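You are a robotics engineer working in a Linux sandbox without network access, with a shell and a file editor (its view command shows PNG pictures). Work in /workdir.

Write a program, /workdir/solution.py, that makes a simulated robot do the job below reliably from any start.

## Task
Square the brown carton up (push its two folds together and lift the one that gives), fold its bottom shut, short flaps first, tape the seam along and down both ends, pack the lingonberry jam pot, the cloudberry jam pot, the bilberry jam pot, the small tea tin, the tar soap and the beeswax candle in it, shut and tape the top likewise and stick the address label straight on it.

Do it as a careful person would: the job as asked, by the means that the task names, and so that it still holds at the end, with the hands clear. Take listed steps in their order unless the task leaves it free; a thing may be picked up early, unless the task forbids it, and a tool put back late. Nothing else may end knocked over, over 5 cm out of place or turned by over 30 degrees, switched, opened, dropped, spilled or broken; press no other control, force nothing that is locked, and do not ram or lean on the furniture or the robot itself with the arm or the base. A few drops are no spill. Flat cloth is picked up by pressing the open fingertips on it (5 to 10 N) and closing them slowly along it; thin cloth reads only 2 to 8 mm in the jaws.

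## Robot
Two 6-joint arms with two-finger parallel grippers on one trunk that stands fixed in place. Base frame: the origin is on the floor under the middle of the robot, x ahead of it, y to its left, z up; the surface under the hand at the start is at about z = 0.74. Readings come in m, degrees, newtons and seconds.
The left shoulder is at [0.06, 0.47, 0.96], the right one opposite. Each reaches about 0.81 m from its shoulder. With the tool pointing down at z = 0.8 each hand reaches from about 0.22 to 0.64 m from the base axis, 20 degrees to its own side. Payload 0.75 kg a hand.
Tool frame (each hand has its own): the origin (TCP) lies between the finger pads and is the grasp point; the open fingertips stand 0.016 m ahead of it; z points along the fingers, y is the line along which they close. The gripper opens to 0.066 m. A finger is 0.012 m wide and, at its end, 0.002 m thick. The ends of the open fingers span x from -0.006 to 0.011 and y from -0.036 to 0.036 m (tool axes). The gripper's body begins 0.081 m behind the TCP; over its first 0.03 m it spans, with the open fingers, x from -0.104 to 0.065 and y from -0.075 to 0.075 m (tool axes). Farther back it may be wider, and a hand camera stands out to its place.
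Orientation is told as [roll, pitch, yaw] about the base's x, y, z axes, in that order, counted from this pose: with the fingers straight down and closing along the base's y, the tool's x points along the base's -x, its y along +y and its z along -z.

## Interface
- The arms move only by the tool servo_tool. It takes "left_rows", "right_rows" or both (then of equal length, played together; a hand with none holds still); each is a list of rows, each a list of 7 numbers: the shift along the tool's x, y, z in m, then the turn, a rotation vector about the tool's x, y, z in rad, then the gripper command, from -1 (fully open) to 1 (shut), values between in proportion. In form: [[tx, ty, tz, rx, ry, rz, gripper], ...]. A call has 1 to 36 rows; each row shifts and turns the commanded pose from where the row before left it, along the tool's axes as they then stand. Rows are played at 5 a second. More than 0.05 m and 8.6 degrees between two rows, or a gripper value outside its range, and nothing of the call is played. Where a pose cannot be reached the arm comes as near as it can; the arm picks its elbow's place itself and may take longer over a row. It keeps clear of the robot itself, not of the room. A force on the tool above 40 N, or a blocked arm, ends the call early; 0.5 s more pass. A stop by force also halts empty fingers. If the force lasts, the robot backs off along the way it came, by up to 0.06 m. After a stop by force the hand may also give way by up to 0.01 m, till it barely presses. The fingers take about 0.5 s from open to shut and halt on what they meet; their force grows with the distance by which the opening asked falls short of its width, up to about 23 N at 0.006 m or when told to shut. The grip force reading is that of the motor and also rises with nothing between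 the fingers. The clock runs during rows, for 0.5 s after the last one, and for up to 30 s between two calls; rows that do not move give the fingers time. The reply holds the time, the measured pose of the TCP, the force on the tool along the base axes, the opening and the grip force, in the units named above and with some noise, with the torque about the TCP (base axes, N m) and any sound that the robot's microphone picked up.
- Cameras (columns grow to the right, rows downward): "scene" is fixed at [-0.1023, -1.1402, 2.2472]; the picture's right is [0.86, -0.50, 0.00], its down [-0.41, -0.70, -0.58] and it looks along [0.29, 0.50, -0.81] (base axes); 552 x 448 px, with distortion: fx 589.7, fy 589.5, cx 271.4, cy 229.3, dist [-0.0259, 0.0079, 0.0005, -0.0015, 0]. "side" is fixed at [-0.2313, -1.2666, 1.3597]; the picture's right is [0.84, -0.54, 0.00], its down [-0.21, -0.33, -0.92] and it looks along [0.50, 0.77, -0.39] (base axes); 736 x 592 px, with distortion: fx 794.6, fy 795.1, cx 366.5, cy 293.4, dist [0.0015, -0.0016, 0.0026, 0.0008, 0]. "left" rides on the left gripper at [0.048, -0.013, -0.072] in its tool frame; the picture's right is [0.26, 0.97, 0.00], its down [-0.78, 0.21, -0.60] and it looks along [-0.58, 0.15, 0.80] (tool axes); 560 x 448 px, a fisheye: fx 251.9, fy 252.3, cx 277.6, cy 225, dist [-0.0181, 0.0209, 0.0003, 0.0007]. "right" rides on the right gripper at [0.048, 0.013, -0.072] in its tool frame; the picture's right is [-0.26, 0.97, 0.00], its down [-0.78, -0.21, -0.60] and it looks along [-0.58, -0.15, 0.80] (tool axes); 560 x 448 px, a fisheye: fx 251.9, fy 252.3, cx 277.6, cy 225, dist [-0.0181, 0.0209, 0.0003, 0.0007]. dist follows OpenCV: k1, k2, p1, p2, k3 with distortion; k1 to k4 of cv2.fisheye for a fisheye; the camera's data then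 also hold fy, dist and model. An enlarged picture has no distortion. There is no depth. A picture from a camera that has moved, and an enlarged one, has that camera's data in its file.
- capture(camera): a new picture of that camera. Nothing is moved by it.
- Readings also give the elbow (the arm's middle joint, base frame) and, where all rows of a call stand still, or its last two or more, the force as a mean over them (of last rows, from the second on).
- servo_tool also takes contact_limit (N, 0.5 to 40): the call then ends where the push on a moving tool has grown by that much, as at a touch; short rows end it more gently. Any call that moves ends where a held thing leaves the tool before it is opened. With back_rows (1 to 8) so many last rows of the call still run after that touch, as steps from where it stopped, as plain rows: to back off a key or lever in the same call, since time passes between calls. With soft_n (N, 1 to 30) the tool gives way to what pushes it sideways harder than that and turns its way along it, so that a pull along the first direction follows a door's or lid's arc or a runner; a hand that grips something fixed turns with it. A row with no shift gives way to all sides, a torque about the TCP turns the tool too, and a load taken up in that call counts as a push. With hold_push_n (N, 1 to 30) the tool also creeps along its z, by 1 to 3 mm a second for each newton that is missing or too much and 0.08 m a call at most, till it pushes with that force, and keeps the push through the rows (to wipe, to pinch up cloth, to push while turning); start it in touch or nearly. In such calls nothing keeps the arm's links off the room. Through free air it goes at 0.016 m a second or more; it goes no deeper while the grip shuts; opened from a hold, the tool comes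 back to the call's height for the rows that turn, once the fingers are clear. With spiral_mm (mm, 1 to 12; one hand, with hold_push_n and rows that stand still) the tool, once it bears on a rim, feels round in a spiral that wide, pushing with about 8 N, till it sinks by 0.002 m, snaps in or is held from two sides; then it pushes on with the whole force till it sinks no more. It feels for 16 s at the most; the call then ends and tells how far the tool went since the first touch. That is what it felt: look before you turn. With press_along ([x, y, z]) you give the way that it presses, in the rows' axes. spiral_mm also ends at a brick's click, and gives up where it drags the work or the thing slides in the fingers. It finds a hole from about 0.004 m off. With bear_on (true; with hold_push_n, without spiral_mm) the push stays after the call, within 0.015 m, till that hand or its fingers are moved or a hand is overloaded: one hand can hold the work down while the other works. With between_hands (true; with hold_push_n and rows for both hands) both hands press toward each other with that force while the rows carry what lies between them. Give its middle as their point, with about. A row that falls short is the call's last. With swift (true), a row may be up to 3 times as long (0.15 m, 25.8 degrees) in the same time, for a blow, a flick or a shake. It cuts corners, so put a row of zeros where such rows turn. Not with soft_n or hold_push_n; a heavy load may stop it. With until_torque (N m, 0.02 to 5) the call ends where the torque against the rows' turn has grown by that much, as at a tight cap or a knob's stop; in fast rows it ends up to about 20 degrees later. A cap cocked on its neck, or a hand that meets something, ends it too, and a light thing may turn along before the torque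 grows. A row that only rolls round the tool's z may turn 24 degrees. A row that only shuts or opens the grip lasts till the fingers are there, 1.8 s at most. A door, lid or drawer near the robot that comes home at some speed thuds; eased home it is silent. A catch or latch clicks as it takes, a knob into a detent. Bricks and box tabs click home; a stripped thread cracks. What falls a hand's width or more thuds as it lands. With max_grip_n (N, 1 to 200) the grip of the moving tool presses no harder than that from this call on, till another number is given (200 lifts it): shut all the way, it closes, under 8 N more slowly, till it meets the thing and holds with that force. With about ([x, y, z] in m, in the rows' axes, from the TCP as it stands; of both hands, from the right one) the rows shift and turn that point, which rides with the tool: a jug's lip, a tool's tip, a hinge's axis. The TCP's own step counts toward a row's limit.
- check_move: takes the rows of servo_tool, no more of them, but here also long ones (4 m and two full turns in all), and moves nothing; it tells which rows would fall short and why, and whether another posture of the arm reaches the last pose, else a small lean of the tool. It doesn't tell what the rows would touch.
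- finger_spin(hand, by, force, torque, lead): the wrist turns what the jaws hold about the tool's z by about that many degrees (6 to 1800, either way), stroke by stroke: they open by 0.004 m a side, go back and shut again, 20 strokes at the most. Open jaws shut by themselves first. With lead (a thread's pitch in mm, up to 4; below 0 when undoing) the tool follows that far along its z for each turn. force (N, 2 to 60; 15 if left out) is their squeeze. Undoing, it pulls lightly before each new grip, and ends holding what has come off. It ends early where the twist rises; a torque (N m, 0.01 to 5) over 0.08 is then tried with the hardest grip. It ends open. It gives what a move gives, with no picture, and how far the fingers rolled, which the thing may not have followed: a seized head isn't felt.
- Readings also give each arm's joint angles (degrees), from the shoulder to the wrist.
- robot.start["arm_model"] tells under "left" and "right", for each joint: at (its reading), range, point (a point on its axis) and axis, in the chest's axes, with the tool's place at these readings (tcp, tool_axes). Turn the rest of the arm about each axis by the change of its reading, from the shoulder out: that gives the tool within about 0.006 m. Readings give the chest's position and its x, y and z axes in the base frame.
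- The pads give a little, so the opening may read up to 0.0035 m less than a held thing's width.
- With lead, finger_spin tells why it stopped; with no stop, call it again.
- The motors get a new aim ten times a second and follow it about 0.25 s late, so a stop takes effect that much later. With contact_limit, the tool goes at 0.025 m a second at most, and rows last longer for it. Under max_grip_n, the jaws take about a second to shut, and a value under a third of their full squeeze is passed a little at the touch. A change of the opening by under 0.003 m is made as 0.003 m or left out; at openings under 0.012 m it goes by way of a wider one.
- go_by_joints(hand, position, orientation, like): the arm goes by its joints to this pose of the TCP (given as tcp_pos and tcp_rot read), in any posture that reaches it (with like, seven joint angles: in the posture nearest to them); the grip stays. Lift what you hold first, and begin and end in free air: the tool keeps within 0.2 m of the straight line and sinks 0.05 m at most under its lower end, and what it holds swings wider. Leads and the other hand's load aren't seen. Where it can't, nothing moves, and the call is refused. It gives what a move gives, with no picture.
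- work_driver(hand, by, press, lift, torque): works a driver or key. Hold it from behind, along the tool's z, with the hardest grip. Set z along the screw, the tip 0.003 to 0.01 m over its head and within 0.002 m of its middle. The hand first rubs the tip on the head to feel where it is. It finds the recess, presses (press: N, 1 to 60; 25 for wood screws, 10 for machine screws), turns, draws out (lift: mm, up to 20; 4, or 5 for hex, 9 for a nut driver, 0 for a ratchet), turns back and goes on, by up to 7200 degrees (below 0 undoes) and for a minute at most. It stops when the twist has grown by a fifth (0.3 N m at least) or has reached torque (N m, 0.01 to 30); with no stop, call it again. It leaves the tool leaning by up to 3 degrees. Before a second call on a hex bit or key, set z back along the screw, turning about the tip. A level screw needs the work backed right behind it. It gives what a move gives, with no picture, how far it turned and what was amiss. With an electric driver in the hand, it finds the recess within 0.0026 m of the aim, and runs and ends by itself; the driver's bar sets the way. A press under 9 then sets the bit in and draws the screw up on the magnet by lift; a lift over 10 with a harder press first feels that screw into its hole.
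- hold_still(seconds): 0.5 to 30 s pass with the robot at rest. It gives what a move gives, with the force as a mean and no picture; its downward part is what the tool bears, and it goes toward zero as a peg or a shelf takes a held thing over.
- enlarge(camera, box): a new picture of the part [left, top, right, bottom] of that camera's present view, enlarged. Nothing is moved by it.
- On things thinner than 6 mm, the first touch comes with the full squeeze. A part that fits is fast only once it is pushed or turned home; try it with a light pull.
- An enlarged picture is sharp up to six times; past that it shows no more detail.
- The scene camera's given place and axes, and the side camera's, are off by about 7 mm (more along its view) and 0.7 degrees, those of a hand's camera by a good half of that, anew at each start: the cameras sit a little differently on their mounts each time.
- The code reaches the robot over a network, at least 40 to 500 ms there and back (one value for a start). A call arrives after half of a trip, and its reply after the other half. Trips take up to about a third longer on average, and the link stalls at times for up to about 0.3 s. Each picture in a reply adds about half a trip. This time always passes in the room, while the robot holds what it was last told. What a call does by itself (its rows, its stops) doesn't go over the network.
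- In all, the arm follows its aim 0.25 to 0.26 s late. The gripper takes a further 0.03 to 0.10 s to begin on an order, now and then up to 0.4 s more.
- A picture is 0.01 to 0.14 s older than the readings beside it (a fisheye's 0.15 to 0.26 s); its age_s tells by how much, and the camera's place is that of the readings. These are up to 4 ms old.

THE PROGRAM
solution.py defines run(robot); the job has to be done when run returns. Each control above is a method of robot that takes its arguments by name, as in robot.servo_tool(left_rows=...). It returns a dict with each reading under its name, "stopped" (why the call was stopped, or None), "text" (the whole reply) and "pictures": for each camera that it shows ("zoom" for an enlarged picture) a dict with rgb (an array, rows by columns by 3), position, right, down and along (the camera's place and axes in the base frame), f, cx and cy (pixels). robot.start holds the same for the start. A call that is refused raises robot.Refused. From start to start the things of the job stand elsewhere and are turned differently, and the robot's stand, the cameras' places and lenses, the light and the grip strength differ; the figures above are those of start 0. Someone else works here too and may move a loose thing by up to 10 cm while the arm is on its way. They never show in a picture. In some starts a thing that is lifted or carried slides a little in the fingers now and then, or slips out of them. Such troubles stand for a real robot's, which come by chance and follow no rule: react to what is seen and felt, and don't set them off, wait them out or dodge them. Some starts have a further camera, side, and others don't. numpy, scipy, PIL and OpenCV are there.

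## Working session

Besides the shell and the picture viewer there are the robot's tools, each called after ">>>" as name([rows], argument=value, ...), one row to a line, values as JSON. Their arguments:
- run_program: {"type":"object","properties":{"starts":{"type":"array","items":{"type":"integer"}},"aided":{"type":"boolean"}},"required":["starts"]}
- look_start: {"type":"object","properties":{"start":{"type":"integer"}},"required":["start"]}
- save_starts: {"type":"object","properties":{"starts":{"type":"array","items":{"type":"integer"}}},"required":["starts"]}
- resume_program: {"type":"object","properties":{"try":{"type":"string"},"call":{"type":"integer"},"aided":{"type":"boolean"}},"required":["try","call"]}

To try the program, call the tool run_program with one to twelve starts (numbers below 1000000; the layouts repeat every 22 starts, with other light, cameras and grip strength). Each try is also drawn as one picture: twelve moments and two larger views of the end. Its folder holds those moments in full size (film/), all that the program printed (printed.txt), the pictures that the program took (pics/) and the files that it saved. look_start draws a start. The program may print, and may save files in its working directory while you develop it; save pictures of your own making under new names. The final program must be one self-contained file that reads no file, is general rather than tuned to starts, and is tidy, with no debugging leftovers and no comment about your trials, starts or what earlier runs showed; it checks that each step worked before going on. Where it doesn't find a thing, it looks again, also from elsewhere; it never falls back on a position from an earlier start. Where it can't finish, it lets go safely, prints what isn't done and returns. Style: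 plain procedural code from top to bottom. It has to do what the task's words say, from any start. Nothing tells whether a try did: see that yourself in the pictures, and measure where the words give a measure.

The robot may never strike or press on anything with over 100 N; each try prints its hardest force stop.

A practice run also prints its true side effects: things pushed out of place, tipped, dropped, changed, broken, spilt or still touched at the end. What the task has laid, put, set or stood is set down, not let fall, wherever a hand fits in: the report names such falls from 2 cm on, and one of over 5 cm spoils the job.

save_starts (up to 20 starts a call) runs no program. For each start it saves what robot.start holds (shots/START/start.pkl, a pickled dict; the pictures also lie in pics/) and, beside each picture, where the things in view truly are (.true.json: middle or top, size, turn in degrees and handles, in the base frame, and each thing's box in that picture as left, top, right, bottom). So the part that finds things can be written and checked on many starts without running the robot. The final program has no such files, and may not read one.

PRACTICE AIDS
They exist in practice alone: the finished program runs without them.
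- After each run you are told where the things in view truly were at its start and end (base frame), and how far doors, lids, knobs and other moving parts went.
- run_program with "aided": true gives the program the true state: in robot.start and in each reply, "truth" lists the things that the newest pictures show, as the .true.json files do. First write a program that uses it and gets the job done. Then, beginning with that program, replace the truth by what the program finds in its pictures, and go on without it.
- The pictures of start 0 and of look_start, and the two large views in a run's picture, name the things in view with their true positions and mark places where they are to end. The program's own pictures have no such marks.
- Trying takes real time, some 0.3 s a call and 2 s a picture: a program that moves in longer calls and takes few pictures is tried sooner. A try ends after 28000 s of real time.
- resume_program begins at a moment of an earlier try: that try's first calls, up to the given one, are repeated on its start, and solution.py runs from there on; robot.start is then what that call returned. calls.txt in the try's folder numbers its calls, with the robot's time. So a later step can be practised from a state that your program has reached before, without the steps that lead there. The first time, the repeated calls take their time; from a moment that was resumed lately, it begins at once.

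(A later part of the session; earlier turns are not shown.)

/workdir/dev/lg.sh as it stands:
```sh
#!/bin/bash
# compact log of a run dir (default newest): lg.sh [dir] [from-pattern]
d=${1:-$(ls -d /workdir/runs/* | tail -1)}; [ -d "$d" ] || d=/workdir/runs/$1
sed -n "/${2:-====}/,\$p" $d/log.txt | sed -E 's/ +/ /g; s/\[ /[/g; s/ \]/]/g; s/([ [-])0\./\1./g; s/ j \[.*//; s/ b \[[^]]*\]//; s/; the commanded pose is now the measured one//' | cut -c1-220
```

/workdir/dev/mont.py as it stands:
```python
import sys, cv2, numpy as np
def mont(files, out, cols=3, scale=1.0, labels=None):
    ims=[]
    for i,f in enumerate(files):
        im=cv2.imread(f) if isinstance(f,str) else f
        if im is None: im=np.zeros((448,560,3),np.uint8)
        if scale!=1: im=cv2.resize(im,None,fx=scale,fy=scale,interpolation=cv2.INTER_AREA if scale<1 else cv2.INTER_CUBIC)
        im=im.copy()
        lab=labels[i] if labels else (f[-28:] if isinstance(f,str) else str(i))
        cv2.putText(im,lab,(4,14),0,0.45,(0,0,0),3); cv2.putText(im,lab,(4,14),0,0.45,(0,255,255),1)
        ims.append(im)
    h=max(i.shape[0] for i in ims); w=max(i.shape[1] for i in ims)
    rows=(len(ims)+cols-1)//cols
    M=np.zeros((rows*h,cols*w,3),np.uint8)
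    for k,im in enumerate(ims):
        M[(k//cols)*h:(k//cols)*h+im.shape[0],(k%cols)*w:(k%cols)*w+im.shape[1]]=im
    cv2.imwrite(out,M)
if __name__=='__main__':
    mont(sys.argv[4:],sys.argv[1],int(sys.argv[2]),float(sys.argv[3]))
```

```bash
cd /workdir; bash dev/lg.sh 101_start90 '==== *shut_top' | grep -v "look_round\|park:" | awk '/==== *tape_seam/{exit} {print}' | tail -75 | cut -c1-180
```

```text
[654] t1342 travel:306 r p [.251 -.363 1.119] e [0 0 -3] [0 1 0] F [2 -2 1] gap 0
[655] t1345 T splay_flaps:1756 r p [.371 -.217 .989] e [-2 -3 -6] [-1 1 0] F [-8 -7 -3] gap 0
[656] t1346 splay_flaps:1757 r p [.373 -.215 .909] e [0 -1 -1] [0 0 0] F [1 0 5] gap 0
[657] t1349 splay_flaps:1759 r p [.374 -.165 .904] e [0 -8 -6] [-1 0 -1] F [-8 -11 -1] gap 0
[658] t1350 splay_flaps:1760 r p [.374 -.216 .898] e [1 -2 -12] [-1 1 0] F [8 8 -2] gap 0
[659] t1352 splay_flaps:1757 r p [.372 -.274 .9] e [0 1 -10] [-1 1 0] F [9 6 0] gap 0
[660] t1355 splay_flaps:1759 r p [.369 -.328 .912] e [-2 5 2] [0 0 1] F [10 7 -2] gap 0
[661] t1357 splay_flaps:1760 r p [.368 -.276 .916] e [-4 0 6] [0 0 0] F [-8 -4 -2] gap 0
[662] t1358 splay_flaps:1761 r p [.369 -.277 .992] e [-3 -1 -3] [0 1 0] F [1 0 -6] gap 0
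[663] t1360 T look_at:905 l p [.225 -.093 1.083] e [-3 1 -12] [2 0 0] F [-3 14 -5] gap 66
[665] t1362 travel:306 r p [.369 -.277 .994] e [-3 -1 -1] [0 1 0] F [0 0 -5] gap 66
[666] t1364 T look_at:905 r p [.251 -.363 1.119] e [1 0 -2] [-1 0 0] F [3 2 5] gap 66
 box [.362 -.256 -.363 92.634 .847 .437 1.024 7.044] .89
 ERR find_box -7,+2,-.4 tilt 90 f0/0 n7/0 l1/-1 r1/-1 at [.362 -.256] -0 cpu 4
[669] t1372 T slide_box:2207 r p [.357 -.335 .967] e [-5 -2 -5] [0 1 0] F [-6 -4 -2] gap 66
[670] t1374 slide_box:2208 r p [.361 -.334 .941] e [-1 -1 -1] [0 0 0] F [1 0 4] gap 66
[671] t1376 slide_box:2210 r p [.362 -.332 .843] e [1 0 1] [0 0 0] F [3 1 5] gap 66
[672] t1379 slide_box:2212 r p [.362 -.332 .842] e [1 0 0] [0 0 0] F [3 0 2] gap 2
[673] t1382 slide_box:2213 r p [.319 -.202 .841] e [5 -10 -1] [0 0 -1] F [-5 -11 8] gap 2
[674] t1383 slide_box:2215 r p [.316 -.195 .841] e [3 -4 -1] [0 0 -1] F [-3 -10 7] gap 2
[675] t1386 slide_box:2216 r p [.314 -.191 .841] e [0 0 -1] [0 0 0] F [-2 -6 6] gap 39
[676] t1388 lift_off:1409 r p [.309 -.189 .959] e [-4 3 -13] [-1 1 1] F [1 -1 -5] gap 39
[677] t1390 T look_at:905 l p [.185 .044 1.087] e [0 -1 -8] [1 1 0] F [0 -5 3] gap 66
[679] t1392 travel:306 r p [.309 -.187 .962] e [-4 4 -10] [-1 1 1] F [3 5 -2] gap 66
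[680] t1393 T look_at:905 r p [.19 -.222 1.118] e [0 2 -4] [-1 0 0] F [2 6 5] gap 66
 box [.321 -.119 -5.846 92.955 2.622 .23 1.121 7.714] .85
 ERR find_box -9,+2,+0.2 tilt 90 f0/0 n8/0 l1/-1 r3/1 at [.321 -.119] -6 cpu 4
[683] t1402 T crease_short_flap:1775 r p [.451 -.121 .996] e [-4 -3 -9] [-1 1 -1] F [-6 -8 0] gap 66
[684] t1404 crease_short_flap:1776 r p [.453 -.118 .957] e [-2 1 -3] [0 0 0] F [0 2 4] gap 66
[685] t1410 crease_short_flap:1777 r p [.394 -.116 .848] e [-2 -3 -3] [-1 0 0] F [-4 -8 4] gap 65
[686] t1414 crease_short_flap:1778 r p [.389 -.112 1.009] e [-2 -1 -19] [-2 1 0] F [2 1 -6] gap 66
[688] t1416 T look_at:905 r p [.192 -.225 1.118] e [2 1 -3] [-1 0 0] F [3 5 4] gap 66
 box [.332 -.118 -5.792 92.793 3.847 57.69 -2.344 5.565] .96
 ERR find_box -3,+1,+0.2 tilt 90 f58/54 n6/0 l-2/-1 r4/0 at [.332 -.118] -6 cpu 4
[690] t1422 T crease_short_flap:1775 r p [.251 -.099 1.007] e [0 -4 -7] [-1 1 0] F [0 -8 1] gap 66
[691] t1424 crease_short_flap:1776 r p [.25 -.097 .968] e [-1 -1 0] [0 0 0] F [0 2 3] gap 66
[692] t1430 crease_short_flap:1777 r p [.339 -.11 .846] e [-2 4 3] [0 -1 1] F [-2 1 11] gap 64
[693] t1434 crease_short_flap:1778 r p [.315 -.11 1.024] e [1 -2 -17] [-2 1 0] F [1 0 -7] gap 66
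[695] t1437 T look_at:905 r p [.2 -.224 1.117] e [0 1 -4] [-1 0 0] F [0 7 5] gap 66
 box [.335 -.118 -5.502 92.744 3.301 58.391 -2.618 60.72] .96
 ERR find_box +0,+1,+0.5 tilt 90 f58/54 n61/56 l-3/-1 r3/0 at [.335 -.118] -6 cpu 4
[697] t1443 travel:306 l p [.359 .321 1.054] e [-1 1 -6] [1 1 0] F [1 0 0] gap 0
[698] t1446 T begin_left_flap:1808 l p [.427 .028 .979] e [-1 1 -5] [0 0 0] F [-1 2 3] gap 0
[699] t1448 T begin_left_flap:1813 r p [.341 -.111 .977] e [0 -6 -7] [-1 1 0] F [-3 -8 1] gap 66
[700] t1451 begin_left_flap:1814 l p [.418 -.052 .937] e [-2 1 -7] [1 0 0] F [0 -1 4] gap 0
[700] t1451 begin_left_flap:1814 r p [.341 -.106 .93] e [0 -1 -4] [-1 0 0] F [-1 2 4] gap 66
[701] t1452 begin_left_flap:1817 l p [.418 -.054 .922] e [-2 2 7] [-1 0 0] F [-9 9 11] gap 0
[702] t1457 begin_left_flap:1818 r p [.362 -.111 .825] e [7 1 10] [1 -1 0] F [0 -2 14] gap 64
[703] t1460 begin_left_flap:1820 l p [.414 -.097 .909] e [-2 0 4] [-1 0 0] F [-8 10 7] gap 0
[704] t1462 begin_left_flap:1822 r p [.351 -.123 .872] e [-4 -4 -13] [-2 1 0] F [0 0 -7] gap 66
[705] t1465 begin_left_flap:1823 r p [.341 -.26 1.034] e [-1 1 0] [0 0 0] F [6 6 2] gap 66
[707] t1467 T look_at:905 r p [.204 -.227 1.111] e [0 -1 -10] [-2 0 0] F [1 1 -4] gap 66
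 box [.332 -.119 -5.627 92.329 .938 87.427 91.445 79.325] .87
 ERR find_box -3,-1,+0.4 tilt 90 f87/82 n79/88 l91/36 r1/-1 at [.332 -.119] -6 cpu 4
[709] t1475 crease_left_flap:1829 l p [.412 -.133 .849] e [2 2 0] [0 0 0] F [-8 11 7] gap 0
[710] t1478 crease_left_flap:1830 l p [.413 -.112 .939] e [1 -2 -21] [1 1 0] F [10 -13 -6] gap 0
[712] t1480 T look_at:905 r p [.201 -.226 1.115] e [0 0 -7] [-1 0 0] F [2 3 -2] gap 66
 box [.331 -.12 -5.631 91.555 2.14 91.064 97.531 76.655] .93
 ERR find_box -4,-2,+0.4 tilt 90 f91/84 n77/88 l98/43 r2/-1 at [.331 -.12] -6 cpu 4
[714] t1486 press_left_flap:1798 l p [.407 -.07 .907] e [1 0 0] [0 0 0] F [2 -2 3] gap 0
[715] t1489 press_left_flap:1800 l p [.405 -.084 .849] e [0 1 8] [-1 0 0] F [-5 7 9] gap 0
[716] t1490 travel:306 r p [.2 -.227 1.115] e [0 0 -6] [-1 0 0] F [0 0 -3] gap 0
[717] t1494 T fold_long_flaps:1841 r p [.332 -.228 .983] e [-1 1 -2] [-1 0 0] F [2 1 4] gap 0
[718] t1495 fold_long_flaps:1842 r p [.334 -.19 .936] e [-2 -1 -4] [-1 1 0] F [-2 -2 6] gap 0
[719] t1500 fold_long_flaps:1844 r p [.344 -.112 .848] e [0 -1 -1] [1 0 0] F [-3 -3 4] gap 0
[720] t1503 press_down:247 r p [.346 -.11 .848] e [2 1 -1] [1 0 0] F [-4 -3 9] gap 0
[721] t1506 fold_long_flaps:1847 l p [.266 -.117 .857] e [-1 4 -7] [1 0 0] F [-3 9 3] gap 0
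[722] t1508 hold_lid:1737 l p [.267 -.121 .847] e [0 0 5] [-1 0 0] F [-3 8 8] gap 0
[723] t1510 press_down:247 l p [.269 -.126 .846] e [2 -5 5] [-3 0 0] F [-1 3 16] gap 0
[724] t1512 let_up:255 r p [.344 -.112 .892] e [0 -1 -16] [-1 1 0] F [2 0 -8] gap 0
[725] t1514 fold_long_flaps:1850 r p [.337 -.208 .974] e [3 3 6] [0 -1 0] F [7 3 -4] gap 0
[727] t1516 travel:306 r p [.337 -.208 .974] e [2 2 6] [0 0 0] F [6 2 -3] gap 66
[728] t1519 T look_at:905 r p [.199 -.23 1.073] e [-1 -1 -10] [-1 1 0] F [1 1 -6] gap 66
 box [.333 -.12 -5.714 92.358 87.466 90.112 89.122 95.11] .89
 ERR find_box -3,-2,+0.3 tilt 90 f90/? n95/90 l89/89 r87/90 at [.333 -.12] -6 cpu 2
```

```bash
cd /workdir; sed -n '/^# -* .*flaps/,$p' src/d_carton.py | head -330
```

```text
# ---------------------------------------------------------------- shutting the flaps

LOWER_TIP, UPPER_TIP, UNDER_TIP = vec(0.002, 0.036, 0.016), vec(0.002, -0.035, 0.016), vec(-0.004, 0, 0.016)


def on_flap(crease, inward, angle, r):
    """The point r from the crease on the outside of a flap that is folded in by angle."""
    return crease + r * sloping(inward, 90 - angle) + 0.002 * np.sin(np.radians(angle)) * sloping(inward, 180 - angle)


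def far_flap_pose(crease, inward, angle, lift):
    """The lower finger draws the far short flap toward the robot."""
    R = pointing(azimuth(-inward), np.interp(angle, [60, 105], [36, 64]), 90)
    point = on_flap(crease, inward, angle, np.interp(angle, [25, 55], [FLAP, 0.058]))
    return point - np.interp(angle, [15, 50], [0.018, 0]) * sloping(inward, 13) + lift * Z - R @ LOWER_TIP, R, OPEN


def near_flap_pose(crease, inward, angle, lift):
    """The lower finger's back lies on the near short flap's edge."""
    pitch = np.interp(angle, [45, 75, 100], [13, 30, 42])
    R = turn(inward, np.interp(angle, [30, 70], [0, 16])) @ pointing(azimuth(inward), pitch, 90)
    over = 0.032 * sloping(inward, 22 - pitch)
    return on_flap(crease, inward, angle, FLAP) + over + lift * Z - R @ LOWER_TIP, R, OPEN


def short_flaps_pose(height, along, up, pitch):
    """The lower finger's back keeps the near short flap down while the upper fingertip presses the far one."""
    c, az = S['box']
    e, f = axes_of(az)
    R = turn(e, 16) @ pointing(az, pitch, 90)
    return c + along * e + 0.005 * f + (height - 0.004 + up) * Z - R @ UPPER_TIP, R, OPEN


def long_flap_pose(crease, inward, angle, lift, over, yaw=0):
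    """The shut fingers lie on a long flap's edge and reach over it."""
    d, pitch = turn(Z, yaw) @ inward, np.interp(angle, [55, 90], [5, 26])
    R = pointing(azimuth(d), pitch, 180)
    over = over / (d @ inward) * sloping(d, 18 - pitch)
    return on_flap(crease, inward, angle, FLAP) + over + lift * Z - R @ UNDER_TIP, R, SHUT


def lid_pose(height, along, over, lift):
    """The left fingertips press the shut flaps, over beyond the seam."""
    c, az = S['box']
    R = pointing(az - 80, np.interp(lift, [0, 0.04], [25, 21]), 180)
    return c + along * heading(az) + over * heading(az - 80) + (height + lift) * Z - R @ UNDER_TIP, R, SHUT


def hold_lid(height, along, over):
    go('left', lid_pose(height, along, over, -0.008), speed=0.05, rest=0)
    press_down('left', 16, 0 * Z, rest=7, bear_on=True)


def move_hold(height, along, over):
    let_up('left')
    go('left', lid_pose(height, along, over, 0.04), lid_pose(height, along, over, 0.012))
    hold_lid(height, along, over)


def splay_flaps(names):
    """Bend flaps a little outward."""
    c, az = S['box']
    for name in names:
        k = FLAPS.index(name)
        out, half = heading(az + 90 * k - 90), (SHORT, LONG)[k % 2]
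        path = [tip_at(c + across * out + (S['crease'] + up) * Z, pointing(az + 90), SHUT) for across, up in (
            (0.4 * half, 0.14), (0.4 * half, 0.055), (half + 0.012, 0.055), (0.4 * half, 0.055))]
        if name == names[0]:
            travel('right', *path)
        go('right', path[1])
        trim('right')
        go('right', path[2], speed=0.05, rest=5)
        go('right', path[3], rest=0)
    go('right', path[0])


def short_crease(height, end):
    c, az = S['box']
    e, f = axes_of(az)
    return c + end * LONG * e + 0.012 * f + (height - 0.004) * Z, -end * e


def crease_short_flap(height, end):
    """Fold a short flap right in, so that it springs back only half way."""
    steps = [(0, 0.06), (0, 0.015)] + [(a, np.interp(a, [30, 60], [-0.013, -0.007])) for a in range(0, 101, 10)]
    steps += [(80, 0.005), (60, 0.02), (55, 0.12)]
    path = [(far_flap_pose if end > 0 else near_flap_pose)(*short_crease(height, end), *step) for step in steps]
    travel('right', *path)
    go('right', path[1])
    go('right', *path[2:-3], speed=0.04)
    go('right', *path[-3:], speed=0.08)


def left_flap_path(c, az, height):
    """The left fingers fold their long flap by its edge and let it spring back."""
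    e, f = axes_of(az)
    steps = [(0, 0.06), (0, 0.02)] + [(a, -0.009) for a in (2, 12, 22, 33, 45, 55, 65, 75, 83)] + [(72, 0.02), (58, 0.04), (45, 0.055)]
    return [long_flap_pose(c + SHORT * f + 0.078 * e + height * Z, -f, a, lift, np.interp(a, [2, 22, 33], [0.02, 0.027, 0.025]),
                           np.interp(a, [45, 90], [4, 10])) for a, lift in steps]


def press_left_flap(height):
    """The left fingertips press their flap flat, short of the seam."""
    c, az = S['box']
    e, f = axes_of(az)
    crease, R = c + SHORT * f + 0.072 * e + height * Z, pointing(az - 80, 32, 180)
    path = [(on_flap(crease, -f, a, 0.045) + lift * Z - R @ UNDER_TIP, R, SHUT)
            for a, lift in ((44, 0.07), (44, 0.022), (44, 0), (52, -0.003), (61, -0.005), (70, -0.007), (80, -0.009), (90, -0.012))]
    if np.linalg.norm(tool('left')[0] - path[0][0]) > 0.12:
        travel('left', raised(path[0], 0.03), *path, lid_pose(height, -0.065, 0.02, 0))
    go('left', *path[:2], speed=0.1)
    trim('left')
    go('left', *path[2:], speed=0.05)


def begin_left_flap(height):
    """The right hand holds both short flaps down till the left long flap leans over them.

    The left fingers press on that flap's edge all the while, which also keeps the box from sliding."""
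    f, long_path = heading(S['box'][1] + 90), left_flap_path(*S['box'], height)
    travel('left', (long_path[0][0] + 0.08 * f, *long_path[0][1:]), *long_path)
    path = [short_flaps_pose(height, *step) for step in (
        (0.036, 0.17, 30), (0.036, 0.12, 30), (0.052, 0.078, 32), (0.062, 0.05, 35), (0.064, 0.03, 42),
        (0.065, 0.012, 50), (0.062, -0.004, 56), (0.058, -0.016, 58))]
    away = [(path[-1][0] + up * Z - aside * f, *path[-1][1:]) for up, aside in ((0.07, 0.008), (0.15, 0.03), (0.22, 0.15))]
    travel('right', *path, *away)
    move(left=long_path[:2], right=path[1:2], speed=0.1)
    trim('left')
    trim('right')
    go('left', long_path[2], speed=0.04)
    go('right', *path[2:], speed=0.04)
    peek(height)
    go('left', *long_path[3:6], speed=0.03, rest=3)
    peek(height)
    go('right', away[0], speed=0.06, rest=0)
    go('right', *away[1:], rest=0)


def crease_left_flap(height):
    """Fold the left flap the rest of the way, so that it keeps the short flaps down by itself."""
    path = left_flap_path(*S['box'], height)
    go('left', *path[6:11], speed=0.05, rest=3)
    go('left', *path[11:], speed=0.08)


def fold_long_flaps(height):
    """Press the left flap flat, fold the right one, and hand both over to the left fingertips."""
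    press_left_flap(height)
    peek(height)
    c, az = S['box']
    e, f = axes_of(az)
    steps = [(0, 0.06), (0, 0.015)] + [(a, -0.007) for a in range(0, 81, 10)] + [(88, -0.002)]
    path = [long_flap_pose(c - SHORT * f + 0.012 * e + height * Z, f, a, lift, 0.025) for a, lift in steps]
    travel('right', (path[0][0] - 0.04 * f, *path[0][1:]), *path)
    go('right', *path[:2])
    trim('right')
    go('right', *path[2:], speed=0.04)
    press_down('right', 7, 0 * Z, rest=6)
    peek(height)
    go('left', *[lid_pose(height, *step) for step in ((0.072, -0.035, 0.045), (-0.065, -0.04, 0.045), (-0.065, 0.02, 0.035), (-0.065, 0.02, 0.015))])
    hold_lid(height, -0.065, 0.02)
    let_up('right')
    shift('right', 0.06 * Z - 0.1 * f)


def short_flaps_caught():
    return S['flaps']['left'] > 21 and S['flaps']['far'] > 66


def catch_short_flaps(height):
    """Fold the short flaps and get the left long flap over them."""
    bring_box(*S['box place'])
    for name, end in 2 * (('far', 1), ('near', -1)):
        if S['flaps'][name] < 40:
            crease_short_flap(height, end)
            find_box(['right'], **{name: 55})
    begin_left_flap(height)
    find_box(['right'], 0.04, far=85, near=85, left=35)
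    if short_flaps_caught():
        crease_left_flap(height)
        find_box(['right'], 0.04, left=45)


def shut_flaps():
    """Fold the short flaps, then the long ones. The left hand is left holding them down."""
    for _ in range(4):
        if not short_flaps_caught():
            catch_short_flaps(S['crease'])
        if short_flaps_caught():
            fold_long_flaps(S['crease'])
            find_box(['right'], 0.04, **ALL_SHUT)
            if S['flaps']['right'] > 75:
                return
        let_up('left', 0.1)
        shift('left', 0.04 * Z + 0.08 * heading(S['box'][1] + 90))
        find_box(far=55, near=55, left=0, right=0)
    raise GiveUp('the flaps could not be shut')
```

```bash
cd /workdir; cat runs/101_start90/printed.txt | tail -20 | cut -c1-400; grep -n "^ @" runs/101_start90/log.txt | sed -n '1,400p' | awk -F'@' '{print $2}' | awk '$1>690 && $1<760' | cut -c1-140; sed -n '720,746p' runs/101_start90/calls.txt | cut -c1-200; ls runs/101_start90/film
```

```text
GAVE UP tape_seam the tape does not take on an end wall
720 1502.7 s servo_tool
721 1505.9 s servo_tool
722 1507.6 s servo_tool
723 1510.0 s servo_tool
724 1511.9 s servo_tool
725 1514.0 s servo_tool
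726 1514.3 s capture
727 1516.1 s servo_tool
728 1519.1 s go_by_joints
729 1519.5 s capture
730 1524.4 s go_by_joints
731 1524.8 s capture
732 1527.1 s servo_tool
733 1528.9 s servo_tool
734 1531.2 s servo_tool
735 1534.0 s servo_tool
736 1536.4 s servo_tool
737 1544.5 s servo_tool
738 1546.5 s servo_tool
739 1548.8 s servo_tool
740 1550.6 s servo_tool
741 1552.7 s servo_tool
742 1553.9 s servo_tool
743 1554.2 s enlarge
744 1556.1 s servo_tool
745 1557.3 s servo_tool
746 1558.5 s servo_tool
00_0s.png
01_76s.png
02_113s.png
03_185s.png
04_288s.png
05_403s.png
06_629s.png
07_820s.png
08_1010s.png
09_1250s.png
10_1462s.png
11_1764s.png
```

```bash
cd /workdir; cat dev/lg.sh; cat dev/er.sh
```

```text
#!/bin/bash
# compact log of a run dir (default newest): lg.sh [dir] [from-pattern]
d=${1:-$(ls -d /workdir/runs/* | tail -1)}; [ -d "$d" ] || d=/workdir/runs/$1
sed -n "/${2:-====}/,\$p" $d/log.txt | sed -E 's/ +/ /g; s/\[ /[/g; s/ \]/]/g; s/([ [-])0\./\1./g; s/ j \[.*//; s/ b \[[^]]*\]//; s/; the commanded pose is now the measured one//' | cut -c1-220
#!/bin/bash
# er.sh rundir [from] [to]: finder errors and events
sed -n "/${2:-====}/,/${3:-==== end}/p" /workdir/runs/$1/log.txt | grep -E '====|ERR|^   (box|tube|supports|toppled|stuck|label left)|!!|LOW E|GAVE|Error|^wall|^cut|label plan|LABEL' | grep -v -E "heard: (rip|snap)'" | sed -E "s/^   (box|tube) \[.*\] ([0-9.]+)$/s\2/; s/ +/ /g; s/\[ /[/g; s/ \]/]/g; s/([ [s-])0\./\1./g; s/ERR find_//; s/ERR //; s/ cpu [01]$//; s/ [0-9:]{8}$//; s/; the commanded.*//; s/ tilt 90//" | cut -c1-260 | tr '\n' '|' | sed 's/|====/\n==/g'; echo
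```

```bash
cd /workdir; grep -n "@7[0-4][0-9]" runs/101_start90/log.txt | cut -c1-160; grep -n "^\[7[23][0-9]\]" runs/101_start90/log.txt | cut -c1-230 | tail -14; ls dev/*.py | tr '\n' ' '; python3 - <<'E'
import json,glob
for f in sorted(glob.glob('/workdir/runs/101_start90/p7[23]*')): print(f.split('/')[-1],end=' ')
E
```

```text
856:  @743 bt=90 K=92 ft=90 lb=90 lt=90 L=88 [0.34, -0.041, 0.79] -6.0 90
834:[722] t1508 hold_lid:1737 l p [ 0.267 -0.121  0.847] e [0 0 5] [-1  0  0] b [ 1 -1  6] F [-3  8  8] gap 0 j [ -65   42   94 -134   28  -37]
835:[723] t1510 press_down:247 l p [ 0.269 -0.126  0.846] e [ 2 -5  5] [-3  0  0] b [ 1 -1  6] F [-1  3 16] gap 0 j [ -65   43   93 -137   30  -34]
836:[724] t1512 let_up:255 r p [ 0.344 -0.112  0.892] e [  0  -1 -16] [-1  1  0] b [2 1 4] F [ 2  0 -8] gap 0 j [ 34  18 128 108  47  33]
837:[725] t1514 fold_long_flaps:1850 r p [ 0.337 -0.208  0.974] e [3 3 6] [ 0 -1  0] b [ 2  1 19] F [ 7  3 -4] gap 0 j [ 18  -2 136  87  56  48]
838:[727] t1516 travel:306 r p [ 0.337 -0.208  0.974] e [2 2 6] [0 0 0] b [ 2  1 19] F [ 6  2 -3] gap 66 j [ 18  -2 136  86  56  48]
839:[728] t1519 T look_at:905 r p [ 0.199 -0.23   1.073] e [ -1  -1 -10] [-1  1  0] b [0 0 0] F [ 1  1 -6] gap 66 j [ 72 -33 122 -17  66  32]
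843:[730] t1524 T take_gun:1915 r p [ 0.362 -0.63   0.916] e [-5  3 -5] [0 1 0] b [0 0 0] F [-6  4 -1] gap 66 j [-30   1 118   4  58 129]
846:[732] t1527 take_gun:1919 r p [ 0.379 -0.639  0.809] e [-1  1 -2] [0 0 0] b [0 0 0] F [ 2 -2  4] gap 66 j [-30  17 121   5  38 125]
847:[733] t1529 take_gun:1921 r p [ 0.378 -0.641  0.763] e [-1 -1  2] [0 0 0] b [ 0 -1  1] F [ 2 -1  4] gap 66 j [-30  24 122   7  30 123]
848:[734] t1531 take_gun:1922 r p [ 0.378 -0.641  0.762] e [-1 -1  1] [0 0 0] b [ 0 -1  1] F [ 4 -1  8] gap 22 j [-31  24 122   7  30 122]
849:[735] t1534 take_gun:1923 r p [ 0.371 -0.636  0.845] e [ -8   4 -16] [1 2 0] b [ 0 -1  1] F [  1   0 -12] gap 22 j [-30  12 119   5  47 125]
850:[736] t1536 take_gun:1924 r p [ 0.374 -0.637  0.982] e [ -5   3 -19] [1 2 0] b [ 0 -1  1] F [  2   0 -10] gap 22 j [-30   0 106   4  73 128]
851:[738] t1546 swing_gun:1943 r p [ 0.374 -0.355  1.113] e [  3  -7 -11] [-1  2 -1] b [ 0 -1  1] F [10 -1 -2] gap 22 j [  -8  -16  111   51   81 -106]
852:[739] t1549 tape_seam:2113 r p [ 0.431 -0.197  1.098] e [ -1  -3 -15] [-1  2  0] b [ 0 -1  1] F [-10  -5  -7] gap 22 j [ 21  -3 101  49  54 -94]
dev/aid.py dev/boxcases.py dev/build.py dev/cal.py dev/cal2.py dev/cal3.py dev/cal4.py dev/carve.py dev/cases.py dev/col.py dev/coll.py dev/dims.py dev/dims2.py dev/dry.py dev/dry_old.py dev/dryx.py dev/e.py dev/e_close.py dev/e_flip.py dev/e_hold.py dev/e_overfold.py dev/e_short.py dev/e_stand.py dev/e_tip2.py dev/ed.py dev/exp.py dev/exp_calib.py dev/fg.py dev/final_098.py dev/flaps.py dev/geo.py dev/gunfit.py dev/lib.py dev/mk.py dev/mont.py dev/off.py dev/ov.py dev/pop.py dev/rl.py dev/sb.py dev/scan.py dev/see0.py dev/src.py dev/st.py dev/sv.py dev/t1.py dev/t10.py dev/t11.py dev/t12.py dev/t13.py dev/t14.py dev/t15.py dev/t16.py dev/t17.py dev/t18.py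 dev/t19.py dev/t2.py dev/t20.py dev/t3.py dev/t4.py dev/t5.py dev/t6.py dev/t7.py dev/t8.py dev/t9.py dev/tab.py dev/tab2.py dev/tb.py dev/tv.py dev/x.py dev/x_truth.py p726_shut_top_left.json p726_shut_top_left.png p729_shut_top_right.json p729_shut_top_right.png p731_tape_seam_right.json p731_tape_seam_right.png 
```

```bash
cd /workdir; cat src/b_zfind.py | sed -n '150,339p'
```

```text
    rating, state = best_state(views, name, around(place[0], radius, step), place[1] + np.arange(-swing, swing + 1, 5), rest)
    starts = [best_state(views, name, around(state, 3 * step, step), [state[2] + turned], rest)[1] for turned in (-12, -6, 6, 12) if swing]
    fits = [(*found, evidence(views, name, found[0])) for found in (fit(views, {name: start})[name] for start in [state, *starts])]
    state, support, _ = max(fits, key=lambda f: f[2])
    return fit(views, {name: state}, (2, 1.5))[name][0], min(support, 2 * rating)


def spot_lying(views, name, centre, upright):
    """Look for a good on its side, in ever wider circles. Gives its state if that suits the pictures better than upright."""
    spots = table_spots(0.01)
    spots = spots[clearance(spots, obstacles(but=name)) > 0.012]
    for radius, every in ((0.05, 1), (0.13, 3), (0.3, 7)):
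        near = spots[np.linalg.norm(spots - centre, axis=1) < radius][::every]
        rating, state = best_state(views, 'lying ' + name, near, range(0, 180, 12)) if len(near) else (0, None)
        if rating > 0.35:
            state, support = fit(views, {'lying ' + name: state})['lying ' + name]
            log('   toppled?', name, radius, rating, state, support)
            if support > max(upright + 0.1, 0.6):
                return state
    return None


def read_goods(views, names, before):
    """Note where these goods are. Those that stood somewhere before may have fallen over. Tells which are not seen."""
    S['goods'], S['toppled'], states, spots = {}, set(), {}, table_spots(0.005)
    spots = spots[clearance(spots, obstacles()) > 0.012]
    rating, state = spot(views, SOAP, spots) if SOAP in names else (0, None)
    if rating > 0.3:
        states[SOAP], spots = state, spots[np.linalg.norm(spots[:, :2] - state[:2], axis=1) > 0.04]
    states.update(spot_cans(views, [name for name in names if name != SOAP], spots, before))
    found = fit(views, states) if states else {}
    log('   supports', {name[:6]: round(float(v[1]), 2) for name, v in found.items()})
    S['goods'] = {name: place_of(state) for name, (state, support) in found.items() if support > 0.5}
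    for name in before:
        upright = found[name][1] if name in found else 0
        state = spot_lying(views, name, S['goods'].get(name, before[name])[0], upright) if upright < 0.75 else None
        if state is not None:
            S['goods'][name] = place_of(state)
            S['toppled'].add(name)
    return [name for name in names if name not in S['goods']]


def read_survey(views):
    """Note what the pictures show of all things. Tells which are missing."""
    learn_casts(views)
    states = take_bearings(views)
    rating, sheet = spot(views, 'sheet', grid(np.arange(0.5, 0.9, 0.008), np.arange(-0.8, 0.1, 0.008), [TABLE]))
    states.update({'sheet': sheet} if rating > 0.3 else {})
    missing = [name for name in ('flat', 'gun', 'label', 'sheet') if name not in states]
    if missing:
        return missing
    S.update({name: place_of(states[name]) for name in ('gun', 'label', 'sheet')})
    S['carton'], S['wall angle'], S['table'] = place_of(right_way_round(views, states['flat'])), 2, find_table(views)
    missing = read_goods(views, list(GOODS), {})
    states.update({name: vec(*centre[:2], az) for name, (centre, az) in S['goods'].items()}, flat=vec(*S['carton'][0][:2], S['carton'][1]))
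    found = {name: place_of(state) for name, (state, _) in fit(views, states, learn=True).items()}
    S.update({name: found[name] for name in ('gun', 'label', 'sheet')}, carton=found['flat'], goods={name: found[name] for name in S['goods']})
    return missing


def look_round(read):
    """Take pictures all over the table, and more from elsewhere as long as read finds something missing in them."""
    views = []
    for aside in (0 * Z, vec(0.03, 0.07, 0), vec(-0.03, -0.07, 0.02)):
        for hand, other in (HANDS, HANDS[::-1]):
            park(other)
            for x, y, az, pitch in SURVEY[hand]:
                travel(hand, in_reach(hand, (vec(x, y, 1.05) + aside, pointing(az, pitch), OPEN)))
                views.append(look(hand))
        park('right')
        missing = read(views)
        if not missing:
            return
    raise GiveUp('not found: ' + ', '.join(missing))


def survey():
    look_round(read_survey)
    choose_places()


def find_goods():
    before = dict(S['goods'])

    def read(views):
        missing = read_goods(views, list(before), before)
        for centre, _ in map(before.get, missing):
            hand = 'left' if centre[1] > 0 else 'right'
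            views.append(look_at(hand, centre, azimuth(centre - SHOULDER[hand]), 70, 0.27))
            park(hand)
        return missing and read_goods(views, list(before), before)

    look_round(read)


def find_good(hand, name):
    """Look at a good from where the hand is. Tells whether it is about where it was."""
    (centre, az), model = S['goods'][name], 'lying ' * (name in S['toppled']) + name
    if name in CANS and model != name:  # its shiny end mirrors the table, so a search would slip along it
        state, support = fit([look(hand)], {model: vec(*centre[:2], az)}, (5, 3, 2, 1.5))[model]
    else:
        state, support = locate([look(hand)], model, (centre, az), 0.02, 15 * (name == SOAP))
    seen = support > 0.5 and np.linalg.norm(state[:2] - centre[:2]) < 0.025
    log('   good', name, state, round(support, 2))
    S['goods'][name] = place_of(state) if seen else S['goods'][name]
    return seen


def look_at(hand, target, az, pitch, distance):
    """A picture from about that way: from the nearest one that the arm takes with ease."""
    turns = [pointing(az + aside, pitch + steeper) for aside in (0, -15, 15, -30, 30) for steeper in (0, 10, -8)]
    turns += [pointing(azimuth(target - SHOULDER[hand]), flatter) for flatter in (70, 60, 50, 40)]
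    travel(hand, max(((target - distance * R[:, 2], R, OPEN) for R in turns), key=lambda pose: min(best_posture(hand, [pose])[0], 3)))
    return look(hand)


def find_near(hand, name, place, middle, views):
    """Make a thing out round its last place in these views, else with more of them from above."""
    for az, pitch in ((0, 90), (60, 65), (-60, 65), (None, None)):
        state, support = locate(views, name, place, 0.13, 35) if views else (None, 0)
        log('  ', name, state, round(support, 2))
        if support > 0.6:
            return place_of(state)
        if az is not None:
            views.append(look_at(hand, middle - 0.02 * X, az, pitch, 0.29))
    raise GiveUp(f'lost sight of the {name}')


def find_carton():
    O, az = S['carton']
    S['carton'] = find_near('right', 'flat', (O, az), O + 0.075 * heading(az), [])


def still_there(hand, name):
    """Look for the gun or the label, first from where the hand is. Tells whether it can go on from there."""
    before, start, views = S[name], S['aim'][hand], [look(hand)]
    state, support = locate(views, name, before, 0.015, 5)
    log('  ', name, state, round(support, 2))
    S[name] = place_of(state) if support > 0.7 else find_near(hand, name, before, before[0] + 0.03 * Z, views)
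    return S['aim'][hand] is start and np.linalg.norm(S[name][0] - before[0]) < 0.02 and abs(S[name][1] - before[1]) < 6


def scan_angle(views, name, state, index, angles):
    """The state with that angle at index whose edges the pictures bear out best."""
    states = (np.r_[state[:index], angle, state[index + 1:]] for angle in angles)
    return max(states, key=lambda s: evidence(views, name, s))


def find_tube():
    """Look into the lying carton's end, for its place and the angle of its side walls."""
    (O, az), views = S['carton'], []
    for aside, ahead, radius in ((125, 0.05, 0.08), (70, 0.05, 0.08), (125, -0.1, 0.25), (90, 0.15, 0.25)):
        views.append(look_at('right', O + ahead * heading(az) + 0.02 * Z, az + aside, 55, 0.35))
        found = [locate(views[-2:], 'carton', (O, az), radius, 15, [angle]) for angle in (4, 13, 30, 50, 70, 90, 110)]
        state = max(found, key=lambda f: f[1])[0]
        state = scan_angle(views, 'carton', state, 3, np.arange(max(3, state[3] - 20), state[3] + 20, 2))
        state, support = fit(views, {'carton': state}, (3, 2, 1.5))['carton']
        log('   tube', state, round(support, 2))
        if support > 0.55:
            S['carton'], S['wall angle'] = place_of(state), state[3]
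            return
    raise GiveUp('lost sight of the carton')


def read_box(views, radius):
    shut = min(S['flaps'].values()) >= 90
    state = locate(views, 'box', S['box'], radius, 15, [90, *(S['flaps'][k] for k in FLAPS)])[0]
    for _ in range(2):
        for k in (0, 2) if shut else (0, 2, 1, 3):
            state = scan_angle(views, 'box', state, 4 + k, [*range(30, 61, 6), 90] if shut else range(-18, 103, 6))
        state, support = fit(views, {'box': state}, (3, 2, 1.5))['box']
    return state, support


def find_box(hands=HANDS, radius=0.12, **flaps):
    """Look at the box and its upper flaps, which should now have these angles. A busy hand looks from where it is."""
    S['flaps'].update(flaps)
    (c, az), views = S['box'], []
    middle = c + (S['crease'] + FLAP * (S['flaps']['right'] < 45)) / 2 * Z
    for aside in (45, 85):
        views += [look_at(hand, middle, az + side * aside, pitch, 0.34) if hand in hands else look(hand)
                  for hand, side, pitch in zip(HANDS, (-1, 1), (52, 60))]
        if 'left' in hands:
            park('left')
        state, support = read_box(views, radius)
        log('   box', state, round(support, 2))
        if support > 0.55:
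            S['box'], S['flaps'] = place_of(state), dict(zip(FLAPS, state[4:]))
            return
    raise GiveUp('the box is not seen to stand')
```

```bash
cd /workdir; ls runs/101_start90/pics | tail -40 | tr '\n' ' '; ls runs/101_start90 | grep -v json | tail -40 | tr '\n' ' '; python3 dev/mont.py v/m.png 2 1 runs/101_start90/film/10_1462s.png runs/101_start90/film/11_1764s.png
```

```text
840_zoom.json 840_zoom.png 856_zoom.json 856_zoom.png 864_zoom.json 864_zoom.png 866_zoom.json 866_zoom.png 869_zoom.json 869_zoom.png 881_zoom.json 881_zoom.png 882_zoom.json 882_zoom.png 884_zoom.json 884_zoom.png 887_zoom.json 887_zoom.png 903_zoom.json 903_zoom.png 910_zoom.json 910_zoom.png 912_zoom.json 912_zoom.png 915_zoom.json 915_zoom.png 927_zoom.json 927_zoom.png 928_zoom.json 928_zoom.png 930_zoom.json 930_zoom.png 933_zoom.json 933_zoom.png 946_zoom.json 946_zoom.png 947_zoom.json 947_zoom.png 949_zoom.json 949_zoom.png p743_tape_seam_side.png p755_tape_seam_side.png p756_tape_seam_side.png p758_tape_seam_side.png p761_tape_seam_side.png p773_tape_seam_side.png p774_tape_seam_side.png p776_tape_seam_side.png p779_tape_seam_side.png p795_tape_seam_side.png p802_tape_seam_side.png p804_tape_seam_side.png p807_tape_seam_side.png p819_tape_seam_side.png p820_tape_seam_side.png p822_tape_seam_side.png p825_tape_seam_side.png p841_tape_seam_side.png p848_tape_seam_side.png p850_tape_seam_side.png p853_tape_seam_side.png p865_tape_seam_side.png p866_tape_seam_side.png p868_tape_seam_side.png p871_tape_seam_side.png p883_tape_seam_side.png p884_tape_seam_side.png p886_tape_seam_side.png pics printed.txt solution.py state_121.pk state_29.pk state_324.pk state_338.pk state_387.pk state_483.pk state_512.pk state_653.pk state_729.pk 
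```

View /workdir/v/m.png

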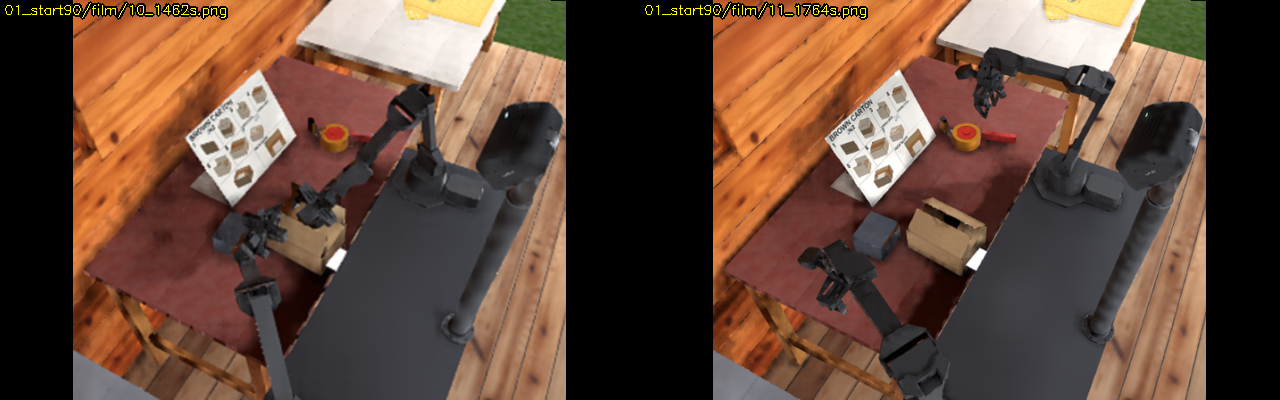

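```bash
cd /workdir; R=runs/101_start90; python3 dev/mont.py v/m.png 3 0.75 $R/film/03* $R/film/04* $R/film/05* $R/film/06* $R/film/07* $R/film/08* $R/film/09* $R/p743_tape_seam_side.png $R/p726_shut_top_left.png
```

```text
(no output)
```

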